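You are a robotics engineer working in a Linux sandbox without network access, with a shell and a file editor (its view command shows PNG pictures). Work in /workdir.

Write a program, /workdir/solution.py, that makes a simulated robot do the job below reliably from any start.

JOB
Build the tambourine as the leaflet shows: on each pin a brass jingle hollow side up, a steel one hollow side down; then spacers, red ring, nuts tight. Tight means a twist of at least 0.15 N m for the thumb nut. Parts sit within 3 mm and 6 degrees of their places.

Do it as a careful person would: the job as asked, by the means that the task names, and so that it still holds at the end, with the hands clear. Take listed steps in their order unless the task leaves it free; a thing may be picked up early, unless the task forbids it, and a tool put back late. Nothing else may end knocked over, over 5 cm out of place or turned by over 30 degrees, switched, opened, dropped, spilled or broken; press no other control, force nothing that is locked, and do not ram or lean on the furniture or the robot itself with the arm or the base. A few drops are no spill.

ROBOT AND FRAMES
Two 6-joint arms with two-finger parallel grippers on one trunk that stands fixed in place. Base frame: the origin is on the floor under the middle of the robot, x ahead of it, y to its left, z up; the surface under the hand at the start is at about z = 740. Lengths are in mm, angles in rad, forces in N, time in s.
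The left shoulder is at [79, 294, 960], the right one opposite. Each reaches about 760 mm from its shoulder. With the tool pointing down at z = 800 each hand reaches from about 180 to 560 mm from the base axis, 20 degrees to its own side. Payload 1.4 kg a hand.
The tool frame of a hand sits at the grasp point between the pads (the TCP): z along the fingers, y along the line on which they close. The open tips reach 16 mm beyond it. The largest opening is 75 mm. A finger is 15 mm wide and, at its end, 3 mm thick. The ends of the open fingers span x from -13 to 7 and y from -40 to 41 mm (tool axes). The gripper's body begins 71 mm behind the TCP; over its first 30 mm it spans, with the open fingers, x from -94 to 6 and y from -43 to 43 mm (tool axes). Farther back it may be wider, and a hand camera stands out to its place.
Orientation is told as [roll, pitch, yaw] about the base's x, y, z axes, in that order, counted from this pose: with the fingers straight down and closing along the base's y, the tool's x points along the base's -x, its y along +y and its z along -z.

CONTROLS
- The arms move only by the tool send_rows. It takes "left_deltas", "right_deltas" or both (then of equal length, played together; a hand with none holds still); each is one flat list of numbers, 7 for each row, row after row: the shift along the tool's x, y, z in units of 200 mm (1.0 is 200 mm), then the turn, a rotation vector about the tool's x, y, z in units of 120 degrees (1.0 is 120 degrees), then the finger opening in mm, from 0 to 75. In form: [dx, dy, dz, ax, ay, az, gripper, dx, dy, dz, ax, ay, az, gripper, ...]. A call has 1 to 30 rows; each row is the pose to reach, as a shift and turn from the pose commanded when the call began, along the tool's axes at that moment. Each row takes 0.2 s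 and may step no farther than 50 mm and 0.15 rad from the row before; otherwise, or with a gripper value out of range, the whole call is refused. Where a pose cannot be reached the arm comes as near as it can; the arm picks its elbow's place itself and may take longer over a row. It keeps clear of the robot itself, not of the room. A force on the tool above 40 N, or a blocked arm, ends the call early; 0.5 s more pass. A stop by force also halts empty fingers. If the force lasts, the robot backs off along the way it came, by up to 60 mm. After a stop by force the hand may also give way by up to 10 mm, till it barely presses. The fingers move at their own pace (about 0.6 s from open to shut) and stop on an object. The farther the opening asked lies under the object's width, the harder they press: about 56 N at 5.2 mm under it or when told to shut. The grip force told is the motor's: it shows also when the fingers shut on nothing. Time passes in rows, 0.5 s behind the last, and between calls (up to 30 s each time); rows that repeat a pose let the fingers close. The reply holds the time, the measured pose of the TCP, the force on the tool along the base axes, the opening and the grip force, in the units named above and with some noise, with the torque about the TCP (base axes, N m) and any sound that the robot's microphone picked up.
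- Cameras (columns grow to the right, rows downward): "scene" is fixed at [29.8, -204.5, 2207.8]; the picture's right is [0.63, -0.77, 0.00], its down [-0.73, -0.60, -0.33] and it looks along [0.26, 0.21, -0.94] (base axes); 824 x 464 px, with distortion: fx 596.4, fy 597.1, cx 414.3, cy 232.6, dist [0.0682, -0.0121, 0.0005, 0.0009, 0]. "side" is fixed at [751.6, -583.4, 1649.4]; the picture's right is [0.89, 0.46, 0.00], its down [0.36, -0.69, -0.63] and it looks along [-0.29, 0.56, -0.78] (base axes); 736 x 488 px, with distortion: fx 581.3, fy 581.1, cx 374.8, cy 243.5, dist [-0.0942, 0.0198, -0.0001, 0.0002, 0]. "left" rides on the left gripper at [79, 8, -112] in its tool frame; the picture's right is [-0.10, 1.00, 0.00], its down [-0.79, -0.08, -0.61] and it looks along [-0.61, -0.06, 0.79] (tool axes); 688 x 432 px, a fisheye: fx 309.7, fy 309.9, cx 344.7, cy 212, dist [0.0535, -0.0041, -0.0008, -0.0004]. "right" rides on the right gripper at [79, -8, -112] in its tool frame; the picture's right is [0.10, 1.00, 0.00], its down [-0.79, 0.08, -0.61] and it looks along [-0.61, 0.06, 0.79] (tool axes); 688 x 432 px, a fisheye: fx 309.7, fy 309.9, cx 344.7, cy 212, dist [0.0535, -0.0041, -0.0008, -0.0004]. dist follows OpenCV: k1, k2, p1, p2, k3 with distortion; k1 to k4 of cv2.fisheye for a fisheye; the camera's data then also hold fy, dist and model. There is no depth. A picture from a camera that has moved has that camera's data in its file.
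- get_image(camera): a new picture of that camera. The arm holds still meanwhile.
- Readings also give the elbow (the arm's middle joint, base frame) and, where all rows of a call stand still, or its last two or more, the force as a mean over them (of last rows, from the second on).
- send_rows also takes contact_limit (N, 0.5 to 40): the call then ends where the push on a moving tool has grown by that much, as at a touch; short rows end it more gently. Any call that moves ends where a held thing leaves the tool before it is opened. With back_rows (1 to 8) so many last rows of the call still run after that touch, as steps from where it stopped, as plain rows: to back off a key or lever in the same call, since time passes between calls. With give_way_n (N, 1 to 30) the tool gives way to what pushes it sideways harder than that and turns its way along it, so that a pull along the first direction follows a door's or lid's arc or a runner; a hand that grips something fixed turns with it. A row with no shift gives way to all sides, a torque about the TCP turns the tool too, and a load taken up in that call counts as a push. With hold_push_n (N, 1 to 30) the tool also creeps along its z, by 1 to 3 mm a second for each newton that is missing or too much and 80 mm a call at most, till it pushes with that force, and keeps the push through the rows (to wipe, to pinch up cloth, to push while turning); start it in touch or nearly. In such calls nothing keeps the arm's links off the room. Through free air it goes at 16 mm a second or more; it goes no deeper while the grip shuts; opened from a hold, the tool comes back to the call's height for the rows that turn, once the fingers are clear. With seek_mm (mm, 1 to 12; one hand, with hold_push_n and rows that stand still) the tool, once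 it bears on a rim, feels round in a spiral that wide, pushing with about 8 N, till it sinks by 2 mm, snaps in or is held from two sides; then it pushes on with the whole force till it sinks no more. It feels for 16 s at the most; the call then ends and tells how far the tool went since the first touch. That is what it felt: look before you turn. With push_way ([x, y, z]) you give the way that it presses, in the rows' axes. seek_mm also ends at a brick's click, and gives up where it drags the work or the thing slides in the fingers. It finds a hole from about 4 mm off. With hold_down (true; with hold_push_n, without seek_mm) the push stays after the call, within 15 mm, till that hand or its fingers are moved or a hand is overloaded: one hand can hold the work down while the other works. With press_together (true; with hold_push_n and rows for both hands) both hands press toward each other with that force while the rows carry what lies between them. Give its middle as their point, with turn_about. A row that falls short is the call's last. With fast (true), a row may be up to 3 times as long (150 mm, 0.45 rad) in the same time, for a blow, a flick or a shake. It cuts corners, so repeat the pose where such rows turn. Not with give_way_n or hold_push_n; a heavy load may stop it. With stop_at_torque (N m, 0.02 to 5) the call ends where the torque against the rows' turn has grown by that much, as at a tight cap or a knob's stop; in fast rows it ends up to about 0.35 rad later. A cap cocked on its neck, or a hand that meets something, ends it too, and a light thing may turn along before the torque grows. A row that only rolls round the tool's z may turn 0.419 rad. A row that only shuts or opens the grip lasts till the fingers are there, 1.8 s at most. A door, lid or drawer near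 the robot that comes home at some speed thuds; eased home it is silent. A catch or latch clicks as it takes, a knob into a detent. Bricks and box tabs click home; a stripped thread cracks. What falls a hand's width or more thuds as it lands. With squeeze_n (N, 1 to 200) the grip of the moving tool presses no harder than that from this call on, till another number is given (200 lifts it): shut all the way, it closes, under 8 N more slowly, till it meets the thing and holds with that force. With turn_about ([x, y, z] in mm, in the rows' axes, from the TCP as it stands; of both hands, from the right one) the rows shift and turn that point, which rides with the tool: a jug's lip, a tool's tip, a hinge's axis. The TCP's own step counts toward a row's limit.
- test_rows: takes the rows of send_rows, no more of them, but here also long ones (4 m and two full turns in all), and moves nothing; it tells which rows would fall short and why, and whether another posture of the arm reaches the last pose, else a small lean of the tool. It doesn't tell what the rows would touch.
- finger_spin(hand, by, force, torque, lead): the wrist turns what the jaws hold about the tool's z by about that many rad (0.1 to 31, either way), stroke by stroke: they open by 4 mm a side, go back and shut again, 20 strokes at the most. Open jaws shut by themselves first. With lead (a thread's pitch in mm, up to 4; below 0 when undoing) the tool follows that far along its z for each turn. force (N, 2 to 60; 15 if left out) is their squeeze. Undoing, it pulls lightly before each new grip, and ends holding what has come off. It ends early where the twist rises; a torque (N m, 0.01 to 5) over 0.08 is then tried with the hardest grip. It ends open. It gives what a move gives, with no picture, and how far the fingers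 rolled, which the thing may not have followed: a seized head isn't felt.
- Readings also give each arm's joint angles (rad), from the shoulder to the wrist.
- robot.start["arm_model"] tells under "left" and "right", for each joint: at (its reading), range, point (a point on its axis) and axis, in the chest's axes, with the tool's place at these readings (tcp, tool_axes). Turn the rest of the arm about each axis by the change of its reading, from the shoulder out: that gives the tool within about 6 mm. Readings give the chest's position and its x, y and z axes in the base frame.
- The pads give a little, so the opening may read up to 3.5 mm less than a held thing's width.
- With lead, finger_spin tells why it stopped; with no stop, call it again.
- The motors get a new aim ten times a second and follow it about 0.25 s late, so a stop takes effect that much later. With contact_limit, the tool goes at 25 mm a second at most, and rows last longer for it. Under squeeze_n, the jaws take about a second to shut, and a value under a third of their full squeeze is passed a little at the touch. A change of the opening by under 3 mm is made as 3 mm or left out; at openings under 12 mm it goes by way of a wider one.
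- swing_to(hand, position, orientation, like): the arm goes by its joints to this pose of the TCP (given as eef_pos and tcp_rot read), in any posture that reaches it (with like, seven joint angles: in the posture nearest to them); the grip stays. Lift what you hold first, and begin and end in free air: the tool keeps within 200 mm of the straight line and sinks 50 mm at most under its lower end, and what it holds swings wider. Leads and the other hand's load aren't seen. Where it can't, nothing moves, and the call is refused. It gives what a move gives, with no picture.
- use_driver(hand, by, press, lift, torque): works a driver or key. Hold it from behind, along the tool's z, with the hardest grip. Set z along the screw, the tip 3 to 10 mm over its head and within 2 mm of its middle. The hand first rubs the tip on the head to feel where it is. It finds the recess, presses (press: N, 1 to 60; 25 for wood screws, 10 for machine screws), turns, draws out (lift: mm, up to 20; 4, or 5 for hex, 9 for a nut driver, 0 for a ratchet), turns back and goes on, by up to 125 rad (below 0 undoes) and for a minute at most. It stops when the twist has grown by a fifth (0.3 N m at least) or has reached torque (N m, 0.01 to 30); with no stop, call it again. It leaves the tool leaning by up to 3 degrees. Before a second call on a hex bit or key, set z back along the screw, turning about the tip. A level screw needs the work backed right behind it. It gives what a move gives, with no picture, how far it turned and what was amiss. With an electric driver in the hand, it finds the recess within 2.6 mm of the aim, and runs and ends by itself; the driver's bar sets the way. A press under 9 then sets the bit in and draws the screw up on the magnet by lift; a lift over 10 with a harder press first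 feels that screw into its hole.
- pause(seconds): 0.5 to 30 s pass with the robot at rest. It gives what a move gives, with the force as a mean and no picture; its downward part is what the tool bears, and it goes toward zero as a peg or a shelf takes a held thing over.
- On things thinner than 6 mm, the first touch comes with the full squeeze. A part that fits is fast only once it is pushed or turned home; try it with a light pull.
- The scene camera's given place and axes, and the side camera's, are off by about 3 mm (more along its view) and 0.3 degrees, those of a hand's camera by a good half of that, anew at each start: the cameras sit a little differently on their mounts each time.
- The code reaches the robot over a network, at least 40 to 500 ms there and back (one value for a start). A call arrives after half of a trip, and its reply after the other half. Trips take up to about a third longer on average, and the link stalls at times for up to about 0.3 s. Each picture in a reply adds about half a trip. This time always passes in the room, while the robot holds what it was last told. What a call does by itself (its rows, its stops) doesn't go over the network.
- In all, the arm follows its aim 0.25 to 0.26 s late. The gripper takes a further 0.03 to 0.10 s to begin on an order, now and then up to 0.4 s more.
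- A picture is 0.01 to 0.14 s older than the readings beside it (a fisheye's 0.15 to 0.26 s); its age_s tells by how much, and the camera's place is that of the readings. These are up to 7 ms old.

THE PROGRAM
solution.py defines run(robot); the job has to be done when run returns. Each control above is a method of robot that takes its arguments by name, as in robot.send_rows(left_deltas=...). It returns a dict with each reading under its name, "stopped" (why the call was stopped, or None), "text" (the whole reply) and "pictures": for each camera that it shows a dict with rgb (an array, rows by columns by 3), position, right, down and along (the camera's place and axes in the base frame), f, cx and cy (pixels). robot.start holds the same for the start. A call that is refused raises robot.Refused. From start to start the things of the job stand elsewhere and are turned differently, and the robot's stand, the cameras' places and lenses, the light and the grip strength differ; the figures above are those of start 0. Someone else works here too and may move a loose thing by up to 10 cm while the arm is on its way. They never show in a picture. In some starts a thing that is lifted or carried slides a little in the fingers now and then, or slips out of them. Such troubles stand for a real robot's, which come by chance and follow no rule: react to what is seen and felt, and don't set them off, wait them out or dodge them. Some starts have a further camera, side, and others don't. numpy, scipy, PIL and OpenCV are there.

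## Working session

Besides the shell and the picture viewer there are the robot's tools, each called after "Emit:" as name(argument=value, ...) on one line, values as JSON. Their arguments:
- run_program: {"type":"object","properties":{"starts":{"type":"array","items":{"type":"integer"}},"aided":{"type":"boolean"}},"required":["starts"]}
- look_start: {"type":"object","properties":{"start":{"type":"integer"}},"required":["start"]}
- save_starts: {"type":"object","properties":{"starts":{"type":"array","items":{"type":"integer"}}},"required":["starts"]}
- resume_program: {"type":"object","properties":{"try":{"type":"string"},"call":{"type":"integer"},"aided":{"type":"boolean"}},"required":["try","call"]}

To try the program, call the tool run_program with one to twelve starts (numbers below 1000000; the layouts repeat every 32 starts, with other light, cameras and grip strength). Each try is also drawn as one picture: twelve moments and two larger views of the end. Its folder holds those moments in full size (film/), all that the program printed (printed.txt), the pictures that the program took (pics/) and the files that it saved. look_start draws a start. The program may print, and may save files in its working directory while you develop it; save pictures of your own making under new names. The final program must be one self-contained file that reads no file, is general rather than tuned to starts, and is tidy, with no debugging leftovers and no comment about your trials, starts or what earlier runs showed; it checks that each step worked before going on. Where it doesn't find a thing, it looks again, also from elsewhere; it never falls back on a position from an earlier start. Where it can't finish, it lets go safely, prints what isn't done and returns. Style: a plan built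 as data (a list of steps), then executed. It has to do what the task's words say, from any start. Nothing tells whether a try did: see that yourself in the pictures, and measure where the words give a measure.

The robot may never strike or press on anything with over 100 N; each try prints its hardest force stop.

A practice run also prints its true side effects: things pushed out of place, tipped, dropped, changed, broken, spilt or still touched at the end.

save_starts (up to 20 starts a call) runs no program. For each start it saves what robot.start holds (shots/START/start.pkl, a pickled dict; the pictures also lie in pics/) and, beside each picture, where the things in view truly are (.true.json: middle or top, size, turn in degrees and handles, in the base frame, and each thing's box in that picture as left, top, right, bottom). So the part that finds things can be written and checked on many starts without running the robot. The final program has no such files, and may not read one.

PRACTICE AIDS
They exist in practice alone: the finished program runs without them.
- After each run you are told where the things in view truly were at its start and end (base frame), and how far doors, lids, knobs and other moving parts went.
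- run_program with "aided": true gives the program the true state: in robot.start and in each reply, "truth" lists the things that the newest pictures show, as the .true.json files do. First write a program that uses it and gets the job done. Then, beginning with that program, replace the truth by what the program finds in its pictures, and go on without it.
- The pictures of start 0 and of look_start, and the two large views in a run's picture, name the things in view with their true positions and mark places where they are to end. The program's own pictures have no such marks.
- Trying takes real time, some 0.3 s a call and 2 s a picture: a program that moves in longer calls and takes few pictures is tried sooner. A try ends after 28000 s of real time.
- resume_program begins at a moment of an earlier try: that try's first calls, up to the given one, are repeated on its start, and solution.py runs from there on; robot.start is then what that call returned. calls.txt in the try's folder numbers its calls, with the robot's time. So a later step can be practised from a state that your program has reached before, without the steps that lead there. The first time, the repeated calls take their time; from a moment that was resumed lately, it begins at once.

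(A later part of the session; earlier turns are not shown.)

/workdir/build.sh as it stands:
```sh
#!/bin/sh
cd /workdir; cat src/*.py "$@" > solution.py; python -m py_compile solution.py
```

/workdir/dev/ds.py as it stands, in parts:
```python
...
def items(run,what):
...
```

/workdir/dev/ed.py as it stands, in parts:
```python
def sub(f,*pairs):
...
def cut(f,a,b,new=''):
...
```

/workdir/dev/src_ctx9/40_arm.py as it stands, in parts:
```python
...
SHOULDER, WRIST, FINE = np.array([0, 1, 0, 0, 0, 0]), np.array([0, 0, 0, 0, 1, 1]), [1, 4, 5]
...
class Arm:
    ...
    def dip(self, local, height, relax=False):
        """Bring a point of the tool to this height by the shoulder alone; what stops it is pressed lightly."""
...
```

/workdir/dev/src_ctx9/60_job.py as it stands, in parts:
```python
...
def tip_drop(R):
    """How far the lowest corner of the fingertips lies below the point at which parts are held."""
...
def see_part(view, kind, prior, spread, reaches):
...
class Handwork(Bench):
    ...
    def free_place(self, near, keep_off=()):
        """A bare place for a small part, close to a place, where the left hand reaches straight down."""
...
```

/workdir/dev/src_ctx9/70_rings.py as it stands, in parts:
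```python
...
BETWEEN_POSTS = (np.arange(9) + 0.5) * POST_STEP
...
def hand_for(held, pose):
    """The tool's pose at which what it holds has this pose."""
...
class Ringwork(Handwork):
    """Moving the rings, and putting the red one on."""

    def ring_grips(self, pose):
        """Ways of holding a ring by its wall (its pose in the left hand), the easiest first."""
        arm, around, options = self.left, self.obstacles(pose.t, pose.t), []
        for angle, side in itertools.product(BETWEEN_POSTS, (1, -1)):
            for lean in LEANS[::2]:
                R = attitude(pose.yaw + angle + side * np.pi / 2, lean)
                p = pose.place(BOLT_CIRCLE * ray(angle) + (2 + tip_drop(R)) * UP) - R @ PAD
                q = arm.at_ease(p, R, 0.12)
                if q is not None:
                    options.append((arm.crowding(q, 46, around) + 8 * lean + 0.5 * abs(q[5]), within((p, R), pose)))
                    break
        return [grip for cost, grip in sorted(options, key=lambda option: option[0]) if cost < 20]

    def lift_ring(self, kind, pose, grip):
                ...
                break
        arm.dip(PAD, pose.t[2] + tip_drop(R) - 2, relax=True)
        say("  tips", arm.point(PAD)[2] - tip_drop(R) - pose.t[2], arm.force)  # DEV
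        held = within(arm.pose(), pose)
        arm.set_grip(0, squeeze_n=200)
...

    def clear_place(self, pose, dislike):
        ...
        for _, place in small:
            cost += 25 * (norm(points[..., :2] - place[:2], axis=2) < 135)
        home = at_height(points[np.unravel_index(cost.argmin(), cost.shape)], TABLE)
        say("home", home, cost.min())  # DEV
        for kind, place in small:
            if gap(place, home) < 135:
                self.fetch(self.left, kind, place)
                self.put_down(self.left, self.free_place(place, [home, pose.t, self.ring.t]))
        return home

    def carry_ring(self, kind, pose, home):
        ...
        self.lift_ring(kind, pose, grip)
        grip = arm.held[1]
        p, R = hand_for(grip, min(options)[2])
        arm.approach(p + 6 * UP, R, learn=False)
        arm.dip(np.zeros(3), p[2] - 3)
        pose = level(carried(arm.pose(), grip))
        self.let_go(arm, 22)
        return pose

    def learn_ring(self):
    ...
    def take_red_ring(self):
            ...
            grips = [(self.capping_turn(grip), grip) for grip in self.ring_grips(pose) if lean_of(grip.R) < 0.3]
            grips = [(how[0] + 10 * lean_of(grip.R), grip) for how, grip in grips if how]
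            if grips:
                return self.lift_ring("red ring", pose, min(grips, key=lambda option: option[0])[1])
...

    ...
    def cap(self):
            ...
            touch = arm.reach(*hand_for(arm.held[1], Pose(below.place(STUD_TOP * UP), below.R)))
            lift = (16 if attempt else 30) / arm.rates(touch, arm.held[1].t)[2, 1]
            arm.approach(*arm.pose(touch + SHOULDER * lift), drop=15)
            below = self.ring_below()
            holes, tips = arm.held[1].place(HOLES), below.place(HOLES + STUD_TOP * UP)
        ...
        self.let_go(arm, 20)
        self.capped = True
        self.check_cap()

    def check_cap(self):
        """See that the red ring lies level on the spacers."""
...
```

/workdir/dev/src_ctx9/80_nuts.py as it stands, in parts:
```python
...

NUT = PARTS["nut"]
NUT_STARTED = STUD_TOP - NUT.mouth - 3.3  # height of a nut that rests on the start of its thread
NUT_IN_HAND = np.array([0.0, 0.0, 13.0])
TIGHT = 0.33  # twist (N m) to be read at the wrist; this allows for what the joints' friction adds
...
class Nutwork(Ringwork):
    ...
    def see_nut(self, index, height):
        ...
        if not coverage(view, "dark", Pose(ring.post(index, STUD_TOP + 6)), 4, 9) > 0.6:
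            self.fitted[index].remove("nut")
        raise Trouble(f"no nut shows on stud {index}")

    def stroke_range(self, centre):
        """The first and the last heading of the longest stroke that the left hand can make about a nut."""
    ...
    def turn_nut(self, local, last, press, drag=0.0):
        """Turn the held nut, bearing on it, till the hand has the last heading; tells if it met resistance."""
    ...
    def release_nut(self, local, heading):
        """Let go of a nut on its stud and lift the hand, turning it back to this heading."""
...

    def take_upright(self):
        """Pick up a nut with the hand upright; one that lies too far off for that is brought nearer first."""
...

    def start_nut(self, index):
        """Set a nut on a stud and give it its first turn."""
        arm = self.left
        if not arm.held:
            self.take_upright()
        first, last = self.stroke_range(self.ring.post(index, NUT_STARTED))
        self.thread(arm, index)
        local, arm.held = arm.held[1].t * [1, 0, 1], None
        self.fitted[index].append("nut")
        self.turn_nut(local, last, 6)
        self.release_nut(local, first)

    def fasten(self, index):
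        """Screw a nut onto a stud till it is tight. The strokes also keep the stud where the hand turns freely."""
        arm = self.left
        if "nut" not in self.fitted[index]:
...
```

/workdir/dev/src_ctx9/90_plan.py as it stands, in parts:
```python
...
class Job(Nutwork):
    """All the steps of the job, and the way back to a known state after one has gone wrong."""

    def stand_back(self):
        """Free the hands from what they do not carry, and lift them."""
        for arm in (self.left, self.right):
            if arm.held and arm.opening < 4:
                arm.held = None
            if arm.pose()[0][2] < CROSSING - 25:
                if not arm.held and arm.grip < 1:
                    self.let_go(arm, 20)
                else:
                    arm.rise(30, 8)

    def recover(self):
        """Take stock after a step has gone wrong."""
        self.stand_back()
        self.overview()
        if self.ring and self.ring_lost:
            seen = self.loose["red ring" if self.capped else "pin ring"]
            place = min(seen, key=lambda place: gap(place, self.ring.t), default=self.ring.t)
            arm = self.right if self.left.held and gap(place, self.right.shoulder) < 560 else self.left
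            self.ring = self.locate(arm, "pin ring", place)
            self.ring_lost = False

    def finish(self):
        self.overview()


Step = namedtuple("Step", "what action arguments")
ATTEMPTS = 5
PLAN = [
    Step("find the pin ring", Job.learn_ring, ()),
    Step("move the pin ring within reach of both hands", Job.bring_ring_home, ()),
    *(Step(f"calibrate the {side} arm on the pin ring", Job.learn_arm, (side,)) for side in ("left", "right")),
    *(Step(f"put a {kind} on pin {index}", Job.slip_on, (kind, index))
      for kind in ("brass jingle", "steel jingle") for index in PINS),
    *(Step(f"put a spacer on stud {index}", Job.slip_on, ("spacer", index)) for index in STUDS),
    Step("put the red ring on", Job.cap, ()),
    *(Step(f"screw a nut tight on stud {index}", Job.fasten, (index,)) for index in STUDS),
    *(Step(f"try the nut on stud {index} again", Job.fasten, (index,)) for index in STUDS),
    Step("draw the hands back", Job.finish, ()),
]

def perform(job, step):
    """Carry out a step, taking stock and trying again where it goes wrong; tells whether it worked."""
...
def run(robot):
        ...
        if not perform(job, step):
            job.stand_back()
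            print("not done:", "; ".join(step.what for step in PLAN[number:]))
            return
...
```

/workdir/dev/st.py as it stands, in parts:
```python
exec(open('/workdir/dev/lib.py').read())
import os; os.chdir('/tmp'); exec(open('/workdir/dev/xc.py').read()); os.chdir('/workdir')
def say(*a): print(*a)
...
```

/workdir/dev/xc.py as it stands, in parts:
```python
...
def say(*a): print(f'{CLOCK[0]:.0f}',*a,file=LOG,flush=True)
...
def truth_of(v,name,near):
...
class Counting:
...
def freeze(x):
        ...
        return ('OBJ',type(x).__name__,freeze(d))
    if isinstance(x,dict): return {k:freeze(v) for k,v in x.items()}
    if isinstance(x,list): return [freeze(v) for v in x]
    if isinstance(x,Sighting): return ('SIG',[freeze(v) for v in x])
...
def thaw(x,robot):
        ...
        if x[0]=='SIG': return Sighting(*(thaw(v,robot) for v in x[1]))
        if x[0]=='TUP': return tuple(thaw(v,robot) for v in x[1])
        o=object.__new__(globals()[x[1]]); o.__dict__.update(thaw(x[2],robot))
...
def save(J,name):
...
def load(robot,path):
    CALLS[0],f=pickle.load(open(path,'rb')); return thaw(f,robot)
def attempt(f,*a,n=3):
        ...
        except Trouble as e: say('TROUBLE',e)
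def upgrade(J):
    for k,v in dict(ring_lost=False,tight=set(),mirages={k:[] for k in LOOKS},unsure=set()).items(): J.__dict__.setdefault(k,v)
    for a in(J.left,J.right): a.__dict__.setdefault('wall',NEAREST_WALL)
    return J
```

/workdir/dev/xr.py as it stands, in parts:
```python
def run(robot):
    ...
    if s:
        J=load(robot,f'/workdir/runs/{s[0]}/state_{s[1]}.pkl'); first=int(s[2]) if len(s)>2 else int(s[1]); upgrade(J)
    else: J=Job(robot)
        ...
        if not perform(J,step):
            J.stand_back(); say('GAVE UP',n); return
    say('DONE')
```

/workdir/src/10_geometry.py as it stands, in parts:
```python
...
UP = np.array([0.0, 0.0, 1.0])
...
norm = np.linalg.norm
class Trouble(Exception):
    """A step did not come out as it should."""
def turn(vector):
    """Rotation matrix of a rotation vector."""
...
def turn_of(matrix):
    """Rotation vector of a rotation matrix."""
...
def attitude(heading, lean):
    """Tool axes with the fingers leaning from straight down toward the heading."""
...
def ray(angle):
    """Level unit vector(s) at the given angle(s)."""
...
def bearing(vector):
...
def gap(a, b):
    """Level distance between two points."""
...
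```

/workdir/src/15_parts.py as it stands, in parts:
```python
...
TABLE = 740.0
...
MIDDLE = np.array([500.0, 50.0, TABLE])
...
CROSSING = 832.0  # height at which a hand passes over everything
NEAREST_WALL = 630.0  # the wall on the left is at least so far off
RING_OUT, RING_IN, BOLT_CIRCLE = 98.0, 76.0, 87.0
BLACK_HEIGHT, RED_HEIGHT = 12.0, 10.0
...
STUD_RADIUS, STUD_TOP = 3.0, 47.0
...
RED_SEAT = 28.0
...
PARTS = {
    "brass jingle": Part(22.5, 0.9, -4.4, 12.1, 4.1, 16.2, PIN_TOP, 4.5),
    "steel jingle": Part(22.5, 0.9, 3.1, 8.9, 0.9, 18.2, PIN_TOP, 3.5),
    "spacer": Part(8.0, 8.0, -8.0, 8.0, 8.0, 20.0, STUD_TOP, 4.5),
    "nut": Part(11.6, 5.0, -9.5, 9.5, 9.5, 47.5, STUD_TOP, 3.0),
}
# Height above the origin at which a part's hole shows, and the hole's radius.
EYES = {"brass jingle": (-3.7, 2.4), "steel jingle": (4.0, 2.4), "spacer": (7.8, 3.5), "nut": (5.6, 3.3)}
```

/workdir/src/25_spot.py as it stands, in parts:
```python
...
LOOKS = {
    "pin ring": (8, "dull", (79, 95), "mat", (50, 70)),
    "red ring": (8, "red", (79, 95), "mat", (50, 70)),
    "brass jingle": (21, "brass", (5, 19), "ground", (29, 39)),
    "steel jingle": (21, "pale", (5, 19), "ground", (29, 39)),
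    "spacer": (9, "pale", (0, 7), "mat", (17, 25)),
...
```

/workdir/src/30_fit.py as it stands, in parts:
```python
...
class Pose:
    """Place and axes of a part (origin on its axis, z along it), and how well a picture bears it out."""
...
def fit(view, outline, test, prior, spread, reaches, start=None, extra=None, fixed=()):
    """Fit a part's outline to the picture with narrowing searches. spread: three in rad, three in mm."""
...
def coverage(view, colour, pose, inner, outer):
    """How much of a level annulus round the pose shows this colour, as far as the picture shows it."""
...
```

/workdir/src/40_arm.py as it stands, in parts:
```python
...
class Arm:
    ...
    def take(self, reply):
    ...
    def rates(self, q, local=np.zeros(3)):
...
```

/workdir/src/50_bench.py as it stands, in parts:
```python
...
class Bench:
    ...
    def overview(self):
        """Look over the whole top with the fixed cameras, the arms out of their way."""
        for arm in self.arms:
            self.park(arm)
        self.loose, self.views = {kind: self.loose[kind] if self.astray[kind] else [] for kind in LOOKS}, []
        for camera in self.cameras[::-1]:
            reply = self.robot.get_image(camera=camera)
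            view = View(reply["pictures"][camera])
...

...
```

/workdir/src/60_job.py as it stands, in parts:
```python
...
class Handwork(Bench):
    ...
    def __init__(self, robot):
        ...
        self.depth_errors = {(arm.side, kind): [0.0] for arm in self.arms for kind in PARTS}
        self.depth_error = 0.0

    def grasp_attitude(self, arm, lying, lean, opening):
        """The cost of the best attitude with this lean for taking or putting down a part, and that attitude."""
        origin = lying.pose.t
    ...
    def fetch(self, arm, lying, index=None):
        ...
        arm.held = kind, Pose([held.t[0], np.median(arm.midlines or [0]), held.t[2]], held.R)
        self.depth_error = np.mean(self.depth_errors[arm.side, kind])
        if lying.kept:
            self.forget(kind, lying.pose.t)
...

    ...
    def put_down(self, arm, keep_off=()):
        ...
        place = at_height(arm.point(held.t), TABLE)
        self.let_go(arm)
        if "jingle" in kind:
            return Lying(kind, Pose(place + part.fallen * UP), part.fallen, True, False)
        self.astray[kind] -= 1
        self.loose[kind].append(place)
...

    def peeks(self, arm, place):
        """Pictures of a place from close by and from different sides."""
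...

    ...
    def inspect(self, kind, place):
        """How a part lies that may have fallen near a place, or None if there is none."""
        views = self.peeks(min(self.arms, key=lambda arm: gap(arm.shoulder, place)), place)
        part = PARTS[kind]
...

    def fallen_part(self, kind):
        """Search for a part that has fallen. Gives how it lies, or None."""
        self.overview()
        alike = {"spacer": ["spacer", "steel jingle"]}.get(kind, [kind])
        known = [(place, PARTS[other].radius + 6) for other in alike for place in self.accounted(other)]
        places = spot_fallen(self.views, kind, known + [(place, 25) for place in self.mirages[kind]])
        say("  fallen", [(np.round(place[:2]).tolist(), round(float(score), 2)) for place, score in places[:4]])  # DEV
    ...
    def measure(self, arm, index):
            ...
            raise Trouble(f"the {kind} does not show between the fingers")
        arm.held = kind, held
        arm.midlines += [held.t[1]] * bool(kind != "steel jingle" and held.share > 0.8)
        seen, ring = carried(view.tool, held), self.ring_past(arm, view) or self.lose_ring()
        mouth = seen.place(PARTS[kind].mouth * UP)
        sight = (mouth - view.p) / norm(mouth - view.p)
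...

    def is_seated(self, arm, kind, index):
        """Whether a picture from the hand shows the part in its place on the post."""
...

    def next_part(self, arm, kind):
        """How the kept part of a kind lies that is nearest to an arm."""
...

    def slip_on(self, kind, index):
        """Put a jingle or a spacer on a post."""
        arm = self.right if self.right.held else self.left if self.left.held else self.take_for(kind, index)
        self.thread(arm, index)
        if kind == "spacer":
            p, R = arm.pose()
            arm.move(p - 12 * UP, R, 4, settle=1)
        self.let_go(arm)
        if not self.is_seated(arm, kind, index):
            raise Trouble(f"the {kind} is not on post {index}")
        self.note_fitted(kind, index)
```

```bash
cd /workdir && cat > /tmp/e1.py <<'E'
exec(open('/workdir/dev/ed.py').read())
f='src/70_rings.py'
sub(f,
('''    """Moving the rings, and putting the red one on."""

''','''    """Moving the rings, and putting the red one on."""

    def __init__(self, robot):
        super().__init__(robot)
        self.lifted_from = None

'''),
('''                p = pose.place(BOLT_CIRCLE * ray(angle) + (2 + tip_drop(R)) * UP) - R @ PAD
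''','''                p = pose.place(BOLT_CIRCLE * ray(angle) + (2 + R[2] @ (PAD - low_tip(R))) * UP) - R @ PAD
'''),
('''                    options.append((arm.crowding(q, 46, around) + 8 * lean + 0.5 * abs(q[5]), within((p, R), pose)))
                    break
        return [grip for cost, grip in sorted(options, key=lambda option: option[0]) if cost < 20]
''','''                    cost = arm.crowding(q, 46, around) + 8 * lean + 0.5 * abs(q[5])
                    options += [(cost + arm.shuns(p, R), within((p, R), pose))] * bool(cost < 20)
                    break
        return [grip for _, grip in sorted(options, key=lambda option: option[0])]
'''),
('''        arm.dip(PAD, pose.t[2] + tip_drop(R) - 2, relax=True)
        say("  tips", arm.point(PAD)[2] - tip_drop(R) - pose.t[2], arm.force)  # DEV
''','''        arm.dip(low_tip(R), pose.t[2] - 2, relax=True)
        say("  tips", arm.point(low_tip(R))[2] - pose.t[2], arm.force)  # DEV
'''),
('''        arm.held = kind, held
        self.forget(kind, pose.t)
        arm.rise(18, 6)
''','''        arm.held, self.lifted_from = (kind, held), pose
        self.forget(kind, pose.t)
        arm.rise(18, 6)

    def lay_ring(self, goal):
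        """Lay the ring that the left hand holds on the mat. Gives its pose there."""
        arm, grip = self.left, self.left.held[1]
        p, R = hand_for(grip, goal)
        arm.approach(p + 6 * UP, R, learn=False)
        arm.dip(np.zeros(3), p[2] - 3)
        pose = level(carried(arm.pose(), grip))
        self.let_go(arm, 22)
        return pose
'''),
('''axis=2) < 135)
''','''axis=2) < 150)
'''),
('''            if gap(place, home) < 135:
                self.fetch(self.left, kind, place)
                self.put_down(self.left, self.free_place(place, [home, pose.t, self.ring.t]))
''','''            if gap(place, home) < 150:
                self.fetch(self.left, standing(kind, place))
                self.put_down(self.left, [home, pose.t, self.ring.t])
'''),
('''        grip = arm.held[1]
        p, R = hand_for(grip, min(options)[2])
        arm.approach(p + 6 * UP, R, learn=False)
        arm.dip(np.zeros(3), p[2] - 3)
        pose = level(carried(arm.pose(), grip))
        self.let_go(arm, 22)
        return pose
''','''        return self.lay_ring(min(options)[2])
'''),
('''            lift = (16 if attempt else 30) / arm.rates(touch, arm.held[1].t)[2, 1]
            arm.approach(*arm.pose(touch + SHOULDER * lift), drop=15)
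''','''            arm.approach(*arm.pose(arm.arc(touch, 16 if attempt else 30, arm.held[1].t)), drop=15)
'''),
('''            grips = [(how[0] + 10 * lean_of(grip.R), grip) for how, grip in grips if how]
''','''            grips = [(how[0] + 10 * lean_of(grip.R) + arm.shuns(*hand_for(grip, pose)), grip)
                     for how, grip in grips if how]
'''),
('''        self.capped = True
        self.check_cap()
''','''        self.capped = True
'''),
)
cut(f,'    def check_cap(self):',None,'''    def see_cap(self):
        """The tambourine's pose as the red ring on it shows it: raised and tilted where that is not down."""
        arm = self.left
        outline, test, marks = self.ring_model()
        for p, R in self.viewpoints(arm, self.ring.t)[:3]:
            arm.approach(p, R, grip=75)
            view = arm.look()
            pose = fit(view, outline, test, self.ring, [0.05, 0.05, 0.03, 5, 5, 6], (12, 7, 4, 3, 2, 2), extra=marks)
            say("   capped", round(pose.share, 2), pose.count, len(marks(view, pose)), pose.t - self.ring.t, turn_of(pose.R @ self.ring.R.T) * 57.3, truth_of(view, "top ring", pose.t))  # DEV
            if pose.share > 0.55:
                self.ring = level(pose)
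                return pose
        self.lose_ring()

    def press_on(self, point, force):
        """Press down on a point with the shut fingers of the left hand."""
        arm, facing = self.left, bearing(point - self.left.shoulder)
        around = self.obstacles(point, floor=TABLE + RED_SEAT + RED_HEIGHT)
        poses = [(point - R @ TIPS.mean(0), R) for lean in LEANS for turned in (0, 0.6, -0.6, 1.2, -1.2)
                 for R in [attitude(facing + turned, lean)]]
        for p, R in poses:
            q = arm.at_ease(p, R, 0.12)
            if q is not None and arm.crowding(q, 8, around) < 3:
                arm.approach(p + 4 * UP, R, grip=8)
                for share in (0.5, 1.0):
                    arm.follow([arm.arc(arm.q, -5)] * 4, settle=0, press=share * force)
                    say("   pressed", arm.point(TIPS.mean(0)) - point, arm.force)  # DEV
                arm.shift(np.zeros(6), hold=0)
                return arm.rise(30, 10)
        raise Trouble(f"the left hand cannot press at {np.round(point)}")

    def seat_cap(self):
        """See that the red ring lies level on the spacers; a side that stands high is pressed down."""
        for force, slack in ((8, 2.5), (14, 3.0), (20, 3.5), (20, 4.5), (0, 4.5)):
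            pose = self.see_cap()
            tops = pose.place(BOLT_CIRCLE * ray(BETWEEN_POSTS) + (RED_SEAT + RED_HEIGHT) * UP)
            if tops[:, 2].max() < TABLE + RED_SEAT + RED_HEIGHT + slack:
                return
            if force:
                self.press_on(tops[tops[:, 2].argmax()], force)
        raise Trouble("the red ring does not lie on the spacers")
''')

f='src/60_job.py'
cut(f,'    def is_seated(self, arm, kind, index):','    def next_part(','''    def shows_on(self, view, kind, index):
        """Whether a picture from a hand shows the part on the post."""
        seat = Pose((self.see_ring(view) or self.ring).post(index, NUT_STARTED if kind == "nut" else PARTS[kind].seat))
        seen = see_part(view, kind, seat, [0.05, 0.05, 0.01, 3, 3, 1.5], WIDE)
        t = truth_of(view, kind, seat.t)  # DEV
        say("  seated", kind, index, round(seen.share, 2), seen.count, seen.t - seat.t, "brass %.2f" % coverage(view, "brass", seat, 8, 19), t and (t["centre"], t["tilt"], t["foot_top_z"]))  # DEV
        if kind == "steel jingle":
            return coverage(view, "brass", seat, 8, 19) < 0.06
        return seen.share > 0.4 and norm(seen.t - seat.t) < 6

    def fell_into_place(self, kind, index):
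        """Whether a part that has gone astray is on its post after all."""
        if not self.astray[kind] or any(arm.held for arm in self.arms):
            return False
        post = self.ring.post(index, 0)
        views = self.peeks(self.nearest_arm(post), post)
        return 2 * sum(self.shows_on(view, kind, index) for view in views) > len(views)

''')
cut(f,'    def slip_on(self, kind, index):',None,'''    def slip_on(self, kind, index):
        """Put a jingle or a spacer on a post."""
        if not self.fell_into_place(kind, index):
            arm = self.right if self.right.held else self.left if self.left.held else self.take_for(kind, index)
            self.thread(arm, index)
            if kind == "spacer":
                p, R = arm.pose()
                arm.move(p - 12 * UP, R, 4, settle=1)
            self.let_go(arm)
            arm.rise(10, settle=3)
            if not self.shows_on(arm.look(), kind, index):
                raise Trouble(f"the {kind} is not on post {index}")
        self.note_fitted(kind, index)
''')
sub(f,('self.peeks(min(self.arms, key=lambda arm: gap(arm.shoulder, place)), place)','self.peeks(self.nearest_arm(place), place)'),
('''    def peeks(self, arm, place):''','''    def nearest_arm(self, place):
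        return min(self.arms, key=lambda arm: gap(arm.shoulder, place))

    def peeks(self, arm, place):'''),
('''        self.depth_error = 0.0

''','''        self.depth_error = 0.0
        self.setbacks = 0  # since the part in the hand was taken

'''),
('''        self.depth_error = np.mean(self.depth_errors[arm.side, kind])
''','''        self.depth_error, self.setbacks = np.mean(self.depth_errors[arm.side, kind]), 0
'''),
('''        self.let_go(arm)
        if "jingle" in kind:
''','''        self.let_go(arm)
        if "jingle" in kind:
            self.lost_at = place
'''),
)
sub('src/15_parts.py',('# Height above the origin at which','''NUT = PARTS["nut"]
NUT_STARTED = STUD_TOP - NUT.mouth - 3.3  # height of a nut that rests on the start of its thread
# Height above the origin at which'''))
f='src/80_nuts.py'
sub(f,('''NUT = PARTS["nut"]
NUT_STARTED = STUD_TOP - NUT.mouth - 3.3  # height of a nut that rests on the start of its thread
''',''),
('''            self.fitted[index].remove("nut")
''','''            self.fitted[index].remove("nut")
            self.astray["nut"] += 1
'''))
cut(f,'    def take_upright(self):','    def fasten(','''    def start_nut(self, index):
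        """Set a nut on a stud and give it its first turn."""
        arm = self.left
        if self.fell_into_place("nut", index):
            return self.note_fitted("nut", index)
        if not arm.held:
            self.take_for("nut", index)
        first, last = self.stroke_range(self.ring.post(index, NUT_STARTED))
        self.thread(arm, index)
        local, arm.held = arm.held[1].t * [1, 0, 1], None
        self.note_fitted("nut", index)
        self.turn_nut(local, last, 6)
        self.release_nut(local, first)

''')
f='src/90_plan.py'
cut(f,'    def stand_back(self):','    def finish(','''    def stand_back(self):
        """Free the hands from what they do not carry, and lift them."""
        for arm in self.arms:
            if arm.held and arm.opening < 4:
                arm.held = None
            if arm.pose()[0][2] < CROSSING - 25:
                if not arm.held and arm.grip < 1:
                    self.let_go(arm, 20)
                else:
                    arm.rise(30, 8)

    def empty_hands(self):
        """Put what the hands hold back on the mat."""
        for arm in self.arms:
            if arm.held and arm.held[0] in PARTS:
                self.put_down(arm, [self.ring.t])
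            elif arm.held:
                self.lay_ring(self.lifted_from)

    def recover(self):
        """Take stock after a step has gone wrong. A hand that still holds its part first tries again with it."""
        for arm in self.arms:
            if arm.goal and gap(arm.goal[0], arm.pose()[0]) < 40 and arm.goal[0][2] < CROSSING:
                arm.shunned.append(arm.goal)
        self.lost_at = min((arm.pose()[0] for arm in self.arms), key=lambda place: place[2])
        self.stand_back()
        self.setbacks += 1
        if any(arm.held for arm in self.arms) and self.setbacks % 2 and not self.ring_lost:
            return
        self.empty_hands()
        self.overview()
        if self.ring and self.ring_lost:
            seen = self.loose["red ring" if self.capped else "pin ring"]
            place = min(seen, key=lambda place: gap(place, self.ring.t), default=self.ring.t)
            self.ring, self.ring_lost = self.locate(self.left, "pin ring", place), False

    def give_up(self):
        """Leave things safe: nothing held, and the hands out of the way."""
        for action in (self.stand_back, self.empty_hands, self.stand_back, self.finish):
            with contextlib.suppress(Trouble, self.robot.Refused):
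                action()

''')
sub(f,('ATTEMPTS = 5','ATTEMPTS = 8'),
('''    Step("put the red ring on", Job.cap, ()),
''','''    Step("put the red ring on", Job.cap, ()),
    Step("seat the red ring on the spacers", Job.seat_cap, ()),
'''),
('''            job.stand_back()
            print("not''','''            job.give_up()
            print("not'''),
('''        self.overview()


Step''','''        for arm in self.arms:
            self.park(arm)


Step'''))
sub('src/70_rings.py',('(kind, held), pose\n','(kind, held), pose\n        self.setbacks = 0\n'))

f='dev/xc.py'
sub(f,('''    if isinstance(x,dict): return {k:freeze(v) for k,v in x.items()}
''','''    if isinstance(x,Counter): return ('CNT',dict(x))
    if isinstance(x,Lying): return ('LYI',[freeze(v) for v in x])
    if isinstance(x,dict): return {k:freeze(v) for k,v in x.items() if k!='arms'}
'''),
('''        if x[0]=='TUP':''','''        if x[0]=='CNT': return Counter(x[1])
        if x[0]=='LYI': return Lying(*(thaw(v,robot) for v in x[1]))
        if x[0]=='TUP':'''),
("return thaw(f,robot)","return upgrade(thaw(f,robot))"))
cut(f,'def upgrade(J):',None,'''def upgrade(J):
    for k,v in dict(ring_lost=False,tight=set(),mirages={k:[] for k in LOOKS},astray=Counter(),lost_at=MIDDLE,bosses=[],setbacks=0,lifted_from=None).items(): J.__dict__.setdefault(k,v)
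    J.arms=(J.left,J.right)
    if ('left','nut') not in getattr(J,'depth_errors',{}): J.depth_errors={(a.side,k):[0.0] for a in J.arms for k in PARTS}
    for a in J.arms:
        for k,v in dict(wall=NEAREST_WALL,midlines=[],shunned=[],goal=None).items(): a.__dict__.setdefault(k,v)
    return J
''')
sub('dev/xr.py',("; upgrade(J)",""),("J.stand_back(); say('GAVE UP',n)","J.give_up(); say('GAVE UP',n)"))
E
python /tmp/e1.py && cat > dev/y3.py <<'E'
def run(robot):
    robot=Counting(robot); s=open('/workdir/dev/from.txt').read().split()
    J=load(robot,f'/workdir/runs/{s[0]}/state_19.pkl'); J.capped=True
    for a in J.arms: a.take(robot.r.pause(seconds=0.5)); a.aim=a.q.copy(); a.adrift=True; a.grip=a.opening
    try: J.seat_cap()
    except Trouble as e: say('TROUBLE',e)
    say('DONE')
E
echo "033_start9" > dev/from.txt; ./build.sh dev/xc.py dev/y3.py
```

```text
(no output)
```

Emit:
resume_program(try="033_start9", call=405, aided=true)

```text
start 9: the program ran to its end; ended at 975 s after 12 calls; force stops 0; side effects: none; picture: runs/036_start9/film.png
truly, at the start (base frame, mm): pin ring middle [501.0, 57.0, 763.0], turned 70.0 degrees; top ring middle [530.0, 453.0, 745.0], turned 58.0 degrees; brass jingle middle [357.0, -144.0, 761.0], turned -92.0 degrees; steel jingle middle [513.0, -149.0, 761.0], turned -92.0 degrees; brass jingle middle [354.0, -222.0, 761.0], turned -92.0 degrees; steel jingle middle [510.0, -227.0, 761.0], turned -92.0 degrees; brass jingle middle [352.0, -300.0, 761.0], turned -92.0 degrees; steel jingle middle [508.0, -305.0, 761.0], turned -92.0 degrees; brass jingle middle [435.0, -147.0, 761.0], turned -92.0 degrees; steel jingle middle [591.0, -152.0, 761.0], turned -92.0 degrees; brass jingle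 middle [432.0, -225.0, 761.0], turned -92.0 degrees; steel jingle middle [588.0, -230.0, 761.0], turned -92.0 degrees; brass jingle middle [430.0, -302.0, 761.0], turned -92.0 degrees; steel jingle middle [586.0, -308.0, 761.0], turned -92.0 degrees; spacer middle [603.0, 275.0, 748.0], turned -51.0 degrees; spacer middle [332.0, 138.0, 748.0], turned 15.0 degrees
truly, at the end (base frame, mm): pin ring middle [346.0, 46.0, 763.0], turned 44.0 degrees; top ring middle [346.0, 46.0, 773.0], turned 44.0 degrees; brass jingle middle [257.0, 53.0, 755.0], turned -26.0 degrees; steel jingle middle [258.0, 53.0, 760.0], turned -51.0 degrees; brass jingle middle [338.0, 133.0, 755.0], turned -144.0 degrees; steel jingle middle [339.0, 133.0, 760.0], turned -136.0 degrees; brass jingle middle [397.0, 117.0, 755.0], turned -92.0 degrees; steel jingle middle [396.0, 116.0, 760.0], turned -91.0 degrees; brass jingle middle [424.0, 7.0, 755.0], turned -8.0 degrees; steel jingle middle [424.0, 7.0, 760.0], turned -8.0 degrees; brass jingle middle [382.0, -35.0, 755.0], turned -150.0 degrees; steel jingle middle [381.0, -35.0, 760.0], turned 9.0 degrees; brass jingle middle [272.0, -5.0, 755.0], turned 11.0 degrees; steel jingle middle [273.0, -5.0, 760.0], turned -103.0 degrees; spacer middle [322.0, -40.0, 760.0], turned -12.0 degrees; spacer middle [284.0, 108.0, 760.0], turned -69.0 degrees
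```

```bash
cd /workdir && cut -c1-330 runs/036_start9/log.txt; echo "033_start3" > dev/from.txt
```

```text
958   approach left [ 2.4  7.9 -9.6  4.   3.  -2. ] [ 1.1 -1.3  0.1]
958    capped 0.95 377 5 [-3.   3.1  4.1] [2.9 2.8 0.3] {'name': 'top ring', 'centre': [345.0, 45.0, 777.0], 'size': [196.0, 198.0, 10.0], 'yaw': 45.0, 'tilt': 4, 'foot_top_z': [765.0, 789.0]}
963   approach left [-3.   0.9 -5.   0.9 -2.1 -3.7] [ 1.7 -0.3  0.6]
965    pressed [-0.2  1.8 -2.8] [-0.1 -0.2  2.1]
967    pressed [ -0.8   3.7 -12.7] [ 0.1 -0.6  6.7]
974   approach left [ 0.3  3.8 -1.8  2.9  1.4  2.9] [-0.3  0.2 -0.8]
974    capped 0.95 372 4 [ 1.9 -1.   0.2] [-0.1  0.  -0.2] {'name': 'top ring', 'centre': [346.0, 46.0, 773.0], 'size': [196.0, 198.0, 10.0], 'yaw': 44.0, 'tilt': 0, 'foot_top_z': [768.0, 778.0]}
974 DONE
```

Emit:
resume_program(try="033_start3", call=447, aided=true)

```text
start 3: the program ran to its end; ended at 1089 s after 12 calls; force stops 0; side effects: none; picture: runs/037_start3/film.png
truly, at the start (base frame, mm): pin ring middle [638.0, 25.0, 763.0], turned -167.0 degrees; top ring middle [557.0, 334.0, 745.0], turned -94.0 degrees; brass jingle middle [397.0, -148.0, 761.0], turned -92.0 degrees; steel jingle middle [553.0, -153.0, 761.0], turned -92.0 degrees; brass jingle middle [394.0, -226.0, 761.0], turned -92.0 degrees; steel jingle middle [550.0, -231.0, 761.0], turned -92.0 degrees; brass jingle middle [392.0, -304.0, 761.0], turned -92.0 degrees; steel jingle middle [548.0, -309.0, 761.0], turned -92.0 degrees; brass jingle middle [475.0, -151.0, 761.0], turned -92.0 degrees; steel jingle middle [631.0, -155.0, 761.0], turned -92.0 degrees; brass jingle middle [472.0, -229.0, 761.0], turned -92.0 degrees; steel jingle middle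 [628.0, -233.0, 761.0], turned -92.0 degrees; brass jingle middle [470.0, -307.0, 761.0], turned -92.0 degrees; steel jingle middle [626.0, -311.0, 761.0], turned -92.0 degrees; spacer middle [480.0, 162.0, 748.0], turned -149.0 degrees; spacer middle [483.0, -57.0, 748.0], turned -69.0 degrees
truly, at the end (base frame, mm): pin ring middle [334.0, 45.0, 763.0], turned 160.0 degrees; top ring middle [334.0, 46.0, 773.0], turned 160.0 degrees; brass jingle middle [247.0, 60.0, 755.0], turned -23.0 degrees; steel jingle middle [247.0, 60.0, 760.0], turned -10.0 degrees; brass jingle middle [334.0, 133.0, 755.0], turned -151.0 degrees; steel jingle middle [333.0, 133.0, 760.0], turned 137.0 degrees; brass jingle middle [390.0, 112.0, 755.0], turned 4.0 degrees; steel jingle middle [390.0, 112.0, 760.0], turned -88.0 degrees; brass jingle middle [410.0, 1.0, 755.0], turned -8.0 degrees; steel jingle middle [410.0, 1.0, 760.0], turned -8.0 degrees; brass jingle middle [364.0, -38.0, 755.0], turned -137.0 degrees; steel jingle middle [258.0, 1.0, 760.0], turned -15.0 degrees; brass jingle middle [257.0, 1.0, 755.0], turned 1.0 degrees; steel jingle middle [364.0, -38.0, 760.0], turned 13.0 degrees; spacer middle [421.0, 61.0, 760.0], turned 111.0 degrees; spacer middle [278.0, 113.0, 760.0], turned -144.0 degrees
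```

```bash
cd /workdir && cut -c1-230 runs/037_start3/log.txt
```

```text
1070   approach left [-3.2  1.9 -3.1  7.7 -2.7 -1.5] [-0.2  1.1 -0.1]
1070    capped 0.94 357 5 [-1.4 -0.8  3.6] [-4.   1.4  0. ] {'name': 'top ring', 'centre': [334.0, 46.0, 777.0], 'size': [196.0, 198.0, 10.0], 'yaw': 160.0, 'tilt': 4, 'foot_top_z': [765.0, 789.0]}
1076   approach left [-1.5 -2.2 -8.2  6.5 -2.4  0.4] [ 1.  -0.8  2.8]
1078    pressed [-1.   2.4 -6.3] [-0.5  1.5  1.7]
1080    pressed [ -0.5   2.2 -11.9] [-0.8  0.8  8.4]
1089   approach left [ 0.   8.  -1.1 -5.2  1.1 -1.5] [ 0.9 -0.5 -1.8]
1089    capped 0.94 371 5 [ 0.9  2.6 -0.1] [ 0.  -0.1  0.1] {'name': 'top ring', 'centre': [334.0, 46.0, 773.0], 'size': [196.0, 198.0, 10.0], 'yaw': 160.0, 'tilt': 0, 'foot_top_z': [768.0, 778.0]}
1089 DONE
```

```bash
cd /workdir && cat > dev/drop.py <<'E'
class Dropping(Counting):
    at=None
    def send_rows(s,**k):
        CALLS[0]+=1
        key=[n for n in k if n.endswith('_deltas')][0]
        if s.at is not None and s.J.__dict__[key[:-7]].held and len(k[key])>7*14:
            D=np.reshape(k[key],(-1,7)); n=max(1,int(s.at*(len(D)-8))); D=D[:n+3].copy(); D[n:,6]=s.op; k[key]=D.ravel().tolist(); s.at=None
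            r=s.r.send_rows(**k); r=dict(r); r['stopped']='the held thing left the tool'; s.J.__dict__[key[:-7]].grip=s.op; return r
        return s.r.send_rows(**k)
E
cat > dev/y4.py <<'E'
def run(robot):
    rng=np.random.default_rng(int(abs(robot.start['left_eef_pos'][0]*10+robot.start['right_eef_pos'][1]*77)))
    robot=Dropping(robot); J=robot.J=Job(robot)
    for step in PLAN[:4]:
        if not perform(J,step): return
    save(J,'home'); global ATTEMPTS; ATTEMPTS=3
    for n,(kind,index,how) in enumerate([('brass jingle',1,''),('brass jingle',2,'put'),('brass jingle',4,'drop'),('steel jingle',1,''),('steel jingle',2,'put'),('steel jingle',4,'drop'),('spacer',0,'put')]):
        save(J,f'x{n}'); say('CASE',kind,index,how)
        try:
            if how=='put':
                arm=J.take_for(kind,index); l=J.put_down(arm,[J.ring.t]); say('PUT',l.pose.t)
            if how=='drop': robot.at=rng.uniform(); robot.op=2*PARTS[kind].radius+12
        except Trouble as e: say('TROUBLE',e); J.stand_back()
        if not perform(J,Step(f'{kind} {index}',Job.slip_on,(kind,index))):
            say('FAILED',kind,how); J.give_up(); J.astray[kind]=0
            if kind=='brass jingle': J.fitted[index]=[]
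    say('DONE')
E
./build.sh dev/xc.py dev/drop.py dev/y4.py
```

```text
(no output)
```

Emit:
run_program(starts=[0,1,2,7], aided=true)

```text
start 0: the program ran to its end; ended at 567 s after 263 calls; force stops 0; side effects: none; picture: runs/038_start0/film.png
truly, at the start (base frame, mm): pin ring middle [399.0, 110.0, 763.0], turned -120.0 degrees; top ring middle [689.0, 389.0, 745.0], turned -73.0 degrees; brass jingle middle [337.0, -103.0, 761.0], turned -88.0 degrees; steel jingle middle [493.0, -99.0, 761.0], turned -88.0 degrees; brass jingle middle [339.0, -181.0, 761.0], turned -88.0 degrees; steel jingle middle [495.0, -177.0, 761.0], turned -88.0 degrees; brass jingle middle [341.0, -259.0, 761.0], turned -88.0 degrees; steel jingle middle [497.0, -255.0, 761.0], turned -88.0 degrees; brass jingle middle [415.0, -101.0, 761.0], turned -88.0 degrees; steel jingle middle [571.0, -97.0, 761.0], turned -88.0 degrees; brass jingle middle [417.0, -179.0, 761.0], turned -88.0 degrees; steel jingle middle [573.0, -175.0, 761.0], turned -88.0 degrees; brass jingle middle [419.0, -257.0, 761.0], turned -88.0 degrees; steel jingle middle [575.0, -253.0, 761.0], turned -88.0 degrees; spacer middle [245.0, 353.0, 748.0], turned -161.0 degrees; spacer middle [564.0, 167.0, 748.0], turned -102.0 degrees
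truly, at the end (base frame, mm): pin ring middle [333.0, 56.0, 763.0], turned 163.0 degrees; top ring middle [689.0, 389.0, 745.0], turned -73.0 degrees; brass jingle middle [387.0, 126.0, 755.0], turned 153.0 degrees; steel jingle middle [492.0, -100.0, 761.0], turned -88.0 degrees; brass jingle middle [288.0, 9.0, 751.0], turned -155.0 degrees; steel jingle middle [328.0, 143.0, 760.0], turned -103.0 degrees; brass jingle middle [329.0, 143.0, 755.0], turned 18.0 degrees; steel jingle middle [386.0, 126.0, 760.0], turned -99.0 degrees; brass jingle middle [414.0, -102.0, 761.0], turned -88.0 degrees; steel jingle middle [570.0, -98.0, 761.0], turned -88.0 degrees; brass jingle middle [417.0, -180.0, 761.0], turned -88.0 degrees; steel jingle middle [573.0, -175.0, 761.0], turned -88.0 degrees; brass jingle middle [419.0, -258.0, 761.0], turned -88.0 degrees; steel jingle middle [575.0, -253.0, 761.0], turned -88.0 degrees; spacer middle [419.0, 76.0, 760.0], turned 36.0 degrees; spacer middle [564.0, 167.0, 748.0], turned -102.0 degrees
brass jingle 4: the right hand stopped: the held thing left the tool
brass jingle 4: the brass jingle lies upside down
brass jingle 4: the brass jingle lies upside down
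steel jingle 4: the right hand stopped: the held thing left the tool

start 1: the program ran to its end; ended at 756 s after 356 calls; force stops 0; side effects: none; picture: runs/038_start1/film.png
truly, at the start (base frame, mm): pin ring middle [561.0, -21.0, 763.0], turned -10.0 degrees; top ring middle [519.0, 276.0, 745.0], turned 81.0 degrees; brass jingle middle [423.0, -196.0, 761.0], turned -93.0 degrees; steel jingle middle [579.0, -205.0, 761.0], turned -93.0 degrees; brass jingle middle [418.0, -274.0, 761.0], turned -93.0 degrees; steel jingle middle [574.0, -283.0, 761.0], turned -93.0 degrees; brass jingle middle [414.0, -352.0, 761.0], turned -93.0 degrees; steel jingle middle [569.0, -361.0, 761.0], turned -93.0 degrees; brass jingle middle [501.0, -201.0, 761.0], turned -93.0 degrees; steel jingle middle [656.0, -210.0, 761.0], turned -93.0 degrees; brass jingle middle [496.0, -278.0, 761.0], turned -93.0 degrees; steel jingle middle [652.0, -288.0, 761.0], turned -93.0 degrees; brass jingle middle [491.0, -356.0, 761.0], turned -93.0 degrees; steel jingle middle [647.0, -365.0, 761.0], turned -93.0 degrees; spacer middle [284.0, -81.0, 748.0], turned 76.0 degrees; spacer middle [417.0, 76.0, 748.0], turned 139.0 degrees
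truly, at the end (base frame, mm): pin ring middle [340.0, 54.0, 763.0], turned 41.0 degrees; top ring middle [519.0, 276.0, 745.0], turned 81.0 degrees; brass jingle middle [253.0, 68.0, 755.0], turned -64.0 degrees; steel jingle middle [253.0, 67.0, 760.0], turned -90.0 degrees; brass jingle middle [338.0, 142.0, 755.0], turned -83.0 degrees; steel jingle middle [338.0, 141.0, 760.0], turned 13.0 degrees; brass jingle middle [395.0, 122.0, 755.0], turned -73.0 degrees; steel jingle middle [395.0, 122.0, 760.0], turned -75.0 degrees; brass jingle middle [501.0, -200.0, 761.0], turned -93.0 degrees; steel jingle middle [656.0, -209.0, 761.0], turned -93.0 degrees; brass jingle middle [496.0, -278.0, 761.0], turned -93.0 degrees; steel jingle middle [652.0, -287.0, 761.0], turned -93.0 degrees; brass jingle middle [491.0, -356.0, 761.0], turned -93.0 degrees; steel jingle middle [647.0, -365.0, 761.0], turned -93.0 degrees; spacer middle [284.0, -81.0, 748.0], turned 76.0 degrees; spacer middle [427.0, 71.0, 760.0], turned 42.0 degrees
brass jingle 4: the right hand stopped: the held thing left the tool
brass jingle 4: the right hand is held up on its way to [292.  71. 761.]
steel jingle 4: the right hand stopped: the held thing left the tool

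start 2: the program ran to its end; ended at 976 s after 451 calls; force stops 1, the hardest at 40 N; side effects: none; picture: runs/038_start2/film.png
truly, at the start (base frame, mm): pin ring middle [494.0, 112.0, 763.0], turned -9.0 degrees; top ring middle [581.0, 373.0, 745.0], turned -96.0 degrees; brass jingle middle [369.0, -65.0, 761.0], turned -102.0 degrees; steel jingle middle [521.0, -98.0, 761.0], turned -102.0 degrees; brass jingle middle [352.0, -141.0, 761.0], turned -102.0 degrees; steel jingle middle [504.0, -174.0, 761.0], turned -102.0 degrees; brass jingle middle [335.0, -217.0, 761.0], turned -102.0 degrees; steel jingle middle [488.0, -250.0, 761.0], turned -102.0 degrees; brass jingle middle [445.0, -81.0, 761.0], turned -102.0 degrees; steel jingle middle [597.0, -115.0, 761.0], turned -102.0 degrees; brass jingle middle [428.0, -158.0, 761.0], turned -102.0 degrees; steel jingle middle [581.0, -191.0, 761.0], turned -102.0 degrees; brass jingle middle [412.0, -234.0, 761.0], turned -102.0 degrees; steel jingle middle [564.0, -267.0, 761.0], turned -102.0 degrees; spacer middle [640.0, 123.0, 748.0], turned 95.0 degrees; spacer middle [302.0, 196.0, 748.0], turned -15.0 degrees
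truly, at the end (base frame, mm): pin ring middle [345.0, 85.0, 763.0], turned 41.0 degrees; top ring middle [581.0, 373.0, 745.0], turned -96.0 degrees; brass jingle middle [400.0, 154.0, 755.0], turned 154.0 degrees; steel jingle middle [258.0, 98.0, 760.0], turned -150.0 degrees; brass jingle middle [258.0, 99.0, 755.0], turned 23.0 degrees; steel jingle middle [343.0, 174.0, 760.0], turned -137.0 degrees; brass jingle middle [343.0, 173.0, 755.0], turned -141.0 degrees; steel jingle middle [400.0, 154.0, 760.0], turned 8.0 degrees; brass jingle middle [445.0, -82.0, 761.0], turned -102.0 degrees; steel jingle middle [597.0, -115.0, 761.0], turned -102.0 degrees; brass jingle middle [428.0, -159.0, 761.0], turned -102.0 degrees; steel jingle middle [581.0, -192.0, 761.0], turned -102.0 degrees; brass jingle middle [412.0, -235.0, 761.0], turned -102.0 degrees; steel jingle middle [564.0, -268.0, 761.0], turned -102.0 degrees; spacer middle [640.0, 123.0, 748.0], turned 95.0 degrees; spacer middle [431.0, 102.0, 760.0], turned -161.0 degrees
move the pin ring within reach of both hands: the left hand stopped: stopped in row 3 (left hand): the force on the tool passed its limit at 40 N (the readings are from after the stop); the commanded pose is now the measured one
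brass jingle 4: the right hand stopped: the held thing left the tool
brass jingle 4: the brass jingle does not show between the fingers
steel jingle 4: the right hand stopped: the held thing left the tool

start 7: the program ran to its end; ended at 364 s after 119 calls; force stops 0; side effects: none; picture: runs/038_start7/film.png
truly, at the start (base frame, mm): pin ring middle [514.0, 117.0, 763.0], turned 152.0 degrees; top ring middle [669.0, 435.0, 745.0], turned 101.0 degrees; brass jingle middle [400.0, -180.0, 761.0], turned -82.0 degrees; steel jingle middle [555.0, -159.0, 761.0], turned -82.0 degrees; brass jingle middle [411.0, -257.0, 761.0], turned -82.0 degrees; steel jingle middle [565.0, -236.0, 761.0], turned -82.0 degrees; brass jingle middle [421.0, -334.0, 761.0], turned -82.0 degrees; steel jingle middle [576.0, -313.0, 761.0], turned -82.0 degrees; brass jingle middle [477.0, -169.0, 761.0], turned -82.0 degrees; steel jingle middle [632.0, -148.0, 761.0], turned -82.0 degrees; brass jingle middle [488.0, -247.0, 761.0], turned -82.0 degrees; steel jingle middle [643.0, -226.0, 761.0], turned -82.0 degrees; brass jingle middle [498.0, -324.0, 761.0], turned -82.0 degrees; steel jingle middle [653.0, -303.0, 761.0], turned -82.0 degrees; spacer middle [612.0, -49.0, 748.0], turned 174.0 degrees; spacer middle [438.0, 450.0, 748.0], turned 155.0 degrees
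truly, at the end (base frame, mm): pin ring middle [348.0, 28.0, 763.0], turned 159.0 degrees; top ring middle [669.0, 435.0, 745.0], turned 101.0 degrees; brass jingle middle [400.0, -180.0, 761.0], turned -82.0 degrees; steel jingle middle [555.0, -159.0, 761.0], turned -82.0 degrees; brass jingle middle [411.0, -257.0, 761.0], turned -82.0 degrees; steel jingle middle [565.0, -236.0, 761.0], turned -82.0 degrees; brass jingle middle [421.0, -334.0, 761.0], turned -82.0 degrees; steel jingle middle [576.0, -313.0, 761.0], turned -82.0 degrees; brass jingle middle [477.0, -169.0, 761.0], turned -82.0 degrees; steel jingle middle [632.0, -148.0, 761.0], turned -82.0 degrees; brass jingle middle [488.0, -247.0, 761.0], turned -82.0 degrees; steel jingle middle [643.0, -226.0, 761.0], turned -82.0 degrees; brass jingle middle [498.0, -324.0, 761.0], turned -82.0 degrees; steel jingle middle [653.0, -303.0, 761.0], turned -82.0 degrees; spacer middle [612.0, -49.0, 748.0], turned 174.0 degrees; spacer middle [438.0, 450.0, 748.0], turned 155.0 degrees
calibrate the left arm on the pin ring: the left hand is held up on its way to [279.  91. 830.]
calibrate the left arm on the pin ring: the left hand is held up on its way to [279.  91. 830.]
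calibrate the left arm on the pin ring: the left hand is held up on its way to [279.  91. 830.]
calibrate the left arm on the pin ring: the left hand is held up on its way to [279.  91. 830.]
calibrate the left arm on the pin ring: the left hand is held up on its way to [279.  91. 830.]
calibrate the left arm on the pin ring: the left hand is held up on its way to [279.  91. 830.]
calibrate the left arm on the pin ring: the left hand is held up on its way to [279.  91. 830.]
calibrate the left arm on the pin ring: the left hand is held up on its way to [279.  91. 830.]
```

```bash
cd /workdir; grep -B3 -A2 "held up" runs/038_start7/log.txt | head -14 | cut -c1-200; echo; grep -B8 -A6 "passed its limit" runs/038_start2/log.txt | head -40 | cut -c1-200
```

```text
84    misfits [1.4 2.2 1.6 2.7 3.1 2.1 4.8] [ 0.5 -0.2  0. ]
90 ADRIFT left None "pening: 75.0\nright_grip_force: 0.1\nright_joint angles: [-0.641, -0.15, 0.0, 2.042, 1.241, 1.569, -0.147]\nright_elbow: [45.1, -287.9, 1221.1]\nleft joints allow a turn about the
90   approach left [  7.  -27.1 -25.4  28.2  14.9 -10.3] [ 5.4 -4.5 11.6]
90 TROUBLE the left hand is held up on its way to [279.  91. 830.]
90 STEP calibrate the left arm on the pin ring 1 call 35
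95 overview {'pin ring': [[343.0, 37.0]], 'red ring': [[663.0, 441.0]], 'brass jingle': [[477.0, -236.0], [468.0, -162.0], [487.0, -314.0], [400.0, -247.0], [391.0, -172.0], [409.0, -326.0]], 'steel j
--
121    misfits [2.  2.9 2.  3.1 2.5 1.8 4.1 2.  1.6 4.8] [0.5 0.1 0. ]
127 ADRIFT left None "pening: 75.0\nright_grip_force: 0.1\nright_joint angles: [-0.639, -0.15, 0.0, 2.042, 1.239, 1.569, -0.147]\nright_elbow: [44.1, -288.0, 1221.2]\nleft joints allow a turn about th
127   approach left [  3.6 -12.7 -29.1  26.1   8.7 -12.5] [ 5.6 -4.6  9. ]
127 TROUBLE the left hand is held up on its way to [279.  91. 830.]
127 STEP calibrate the left arm on the pin ring 2 call 47
132 overview {'pin ring': [[343.0, 37.0]], 'red ring': [[663.0, 441.0]], 'brass jingle': [[477.0, -236.0], [468.0, -162.0], [487.0, -314.0], [400.0, -247.0], [391.0, -172.0], [409.0, -326.0]], 'steel 
--

38 STEP move the pin ring within reach of both hands 0 call 15
43 home [340.  88. 740.] 65.11234224026316
47    lying 1.0 79 [-4.6 -0.7  1.4]
47    lying 1.0 79 [-0.4  0.1  1.5]
47   fetch left spacer [307. 193.] lean 0.0 1.0 79 [-4.3 -0.9  0.7] [ 0.7 -4.2  0.7]
51   approach left [ 3.9  0.5  3.9 -0.3 -0.5  2.6] [-2.  -0.4 -0.6]
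51    lying 0.94 74 [-0.2  0.8  0.9]
51   around [-1.5 -1.3  0. ]
53 ADRIFT left stopped in row 3 (left hand): the force on the tool passed its limit at 40 N (the readings are from after the stop); the commanded pose is now the measured one '94]\nchest position: [-0
53 TROUBLE the left hand stopped: stopped in row 3 (left hand): the force on the tool passed its limit at 40 N (the readings are from after the stop); the commanded pose is now the measured one
53 STEP move the pin ring within reach of both hands 1 call 23
59 overview {'pin ring': [[497.0, 109.0]], 'red ring': [[583.0, 370.0]], 'brass jingle': [[431.0, -161.0], [447.0, -85.0], [413.0, -237.0], [372.0, -69.0], [354.0, -144.0], [336.0, -221.0]], 'steel ji
66 home [340.  88. 740.] 65.11234224026316
71    lying 1.0 79 [-1.5 -1.8  1.3]
71    lying 1.0 79 [0.1 0.1 1.3]
71   fetch left spacer [305. 193.] lean 0.0 1.0 79 [-1.2 -1.7  0.6] [ 1.3 -4.4  0.6]
```

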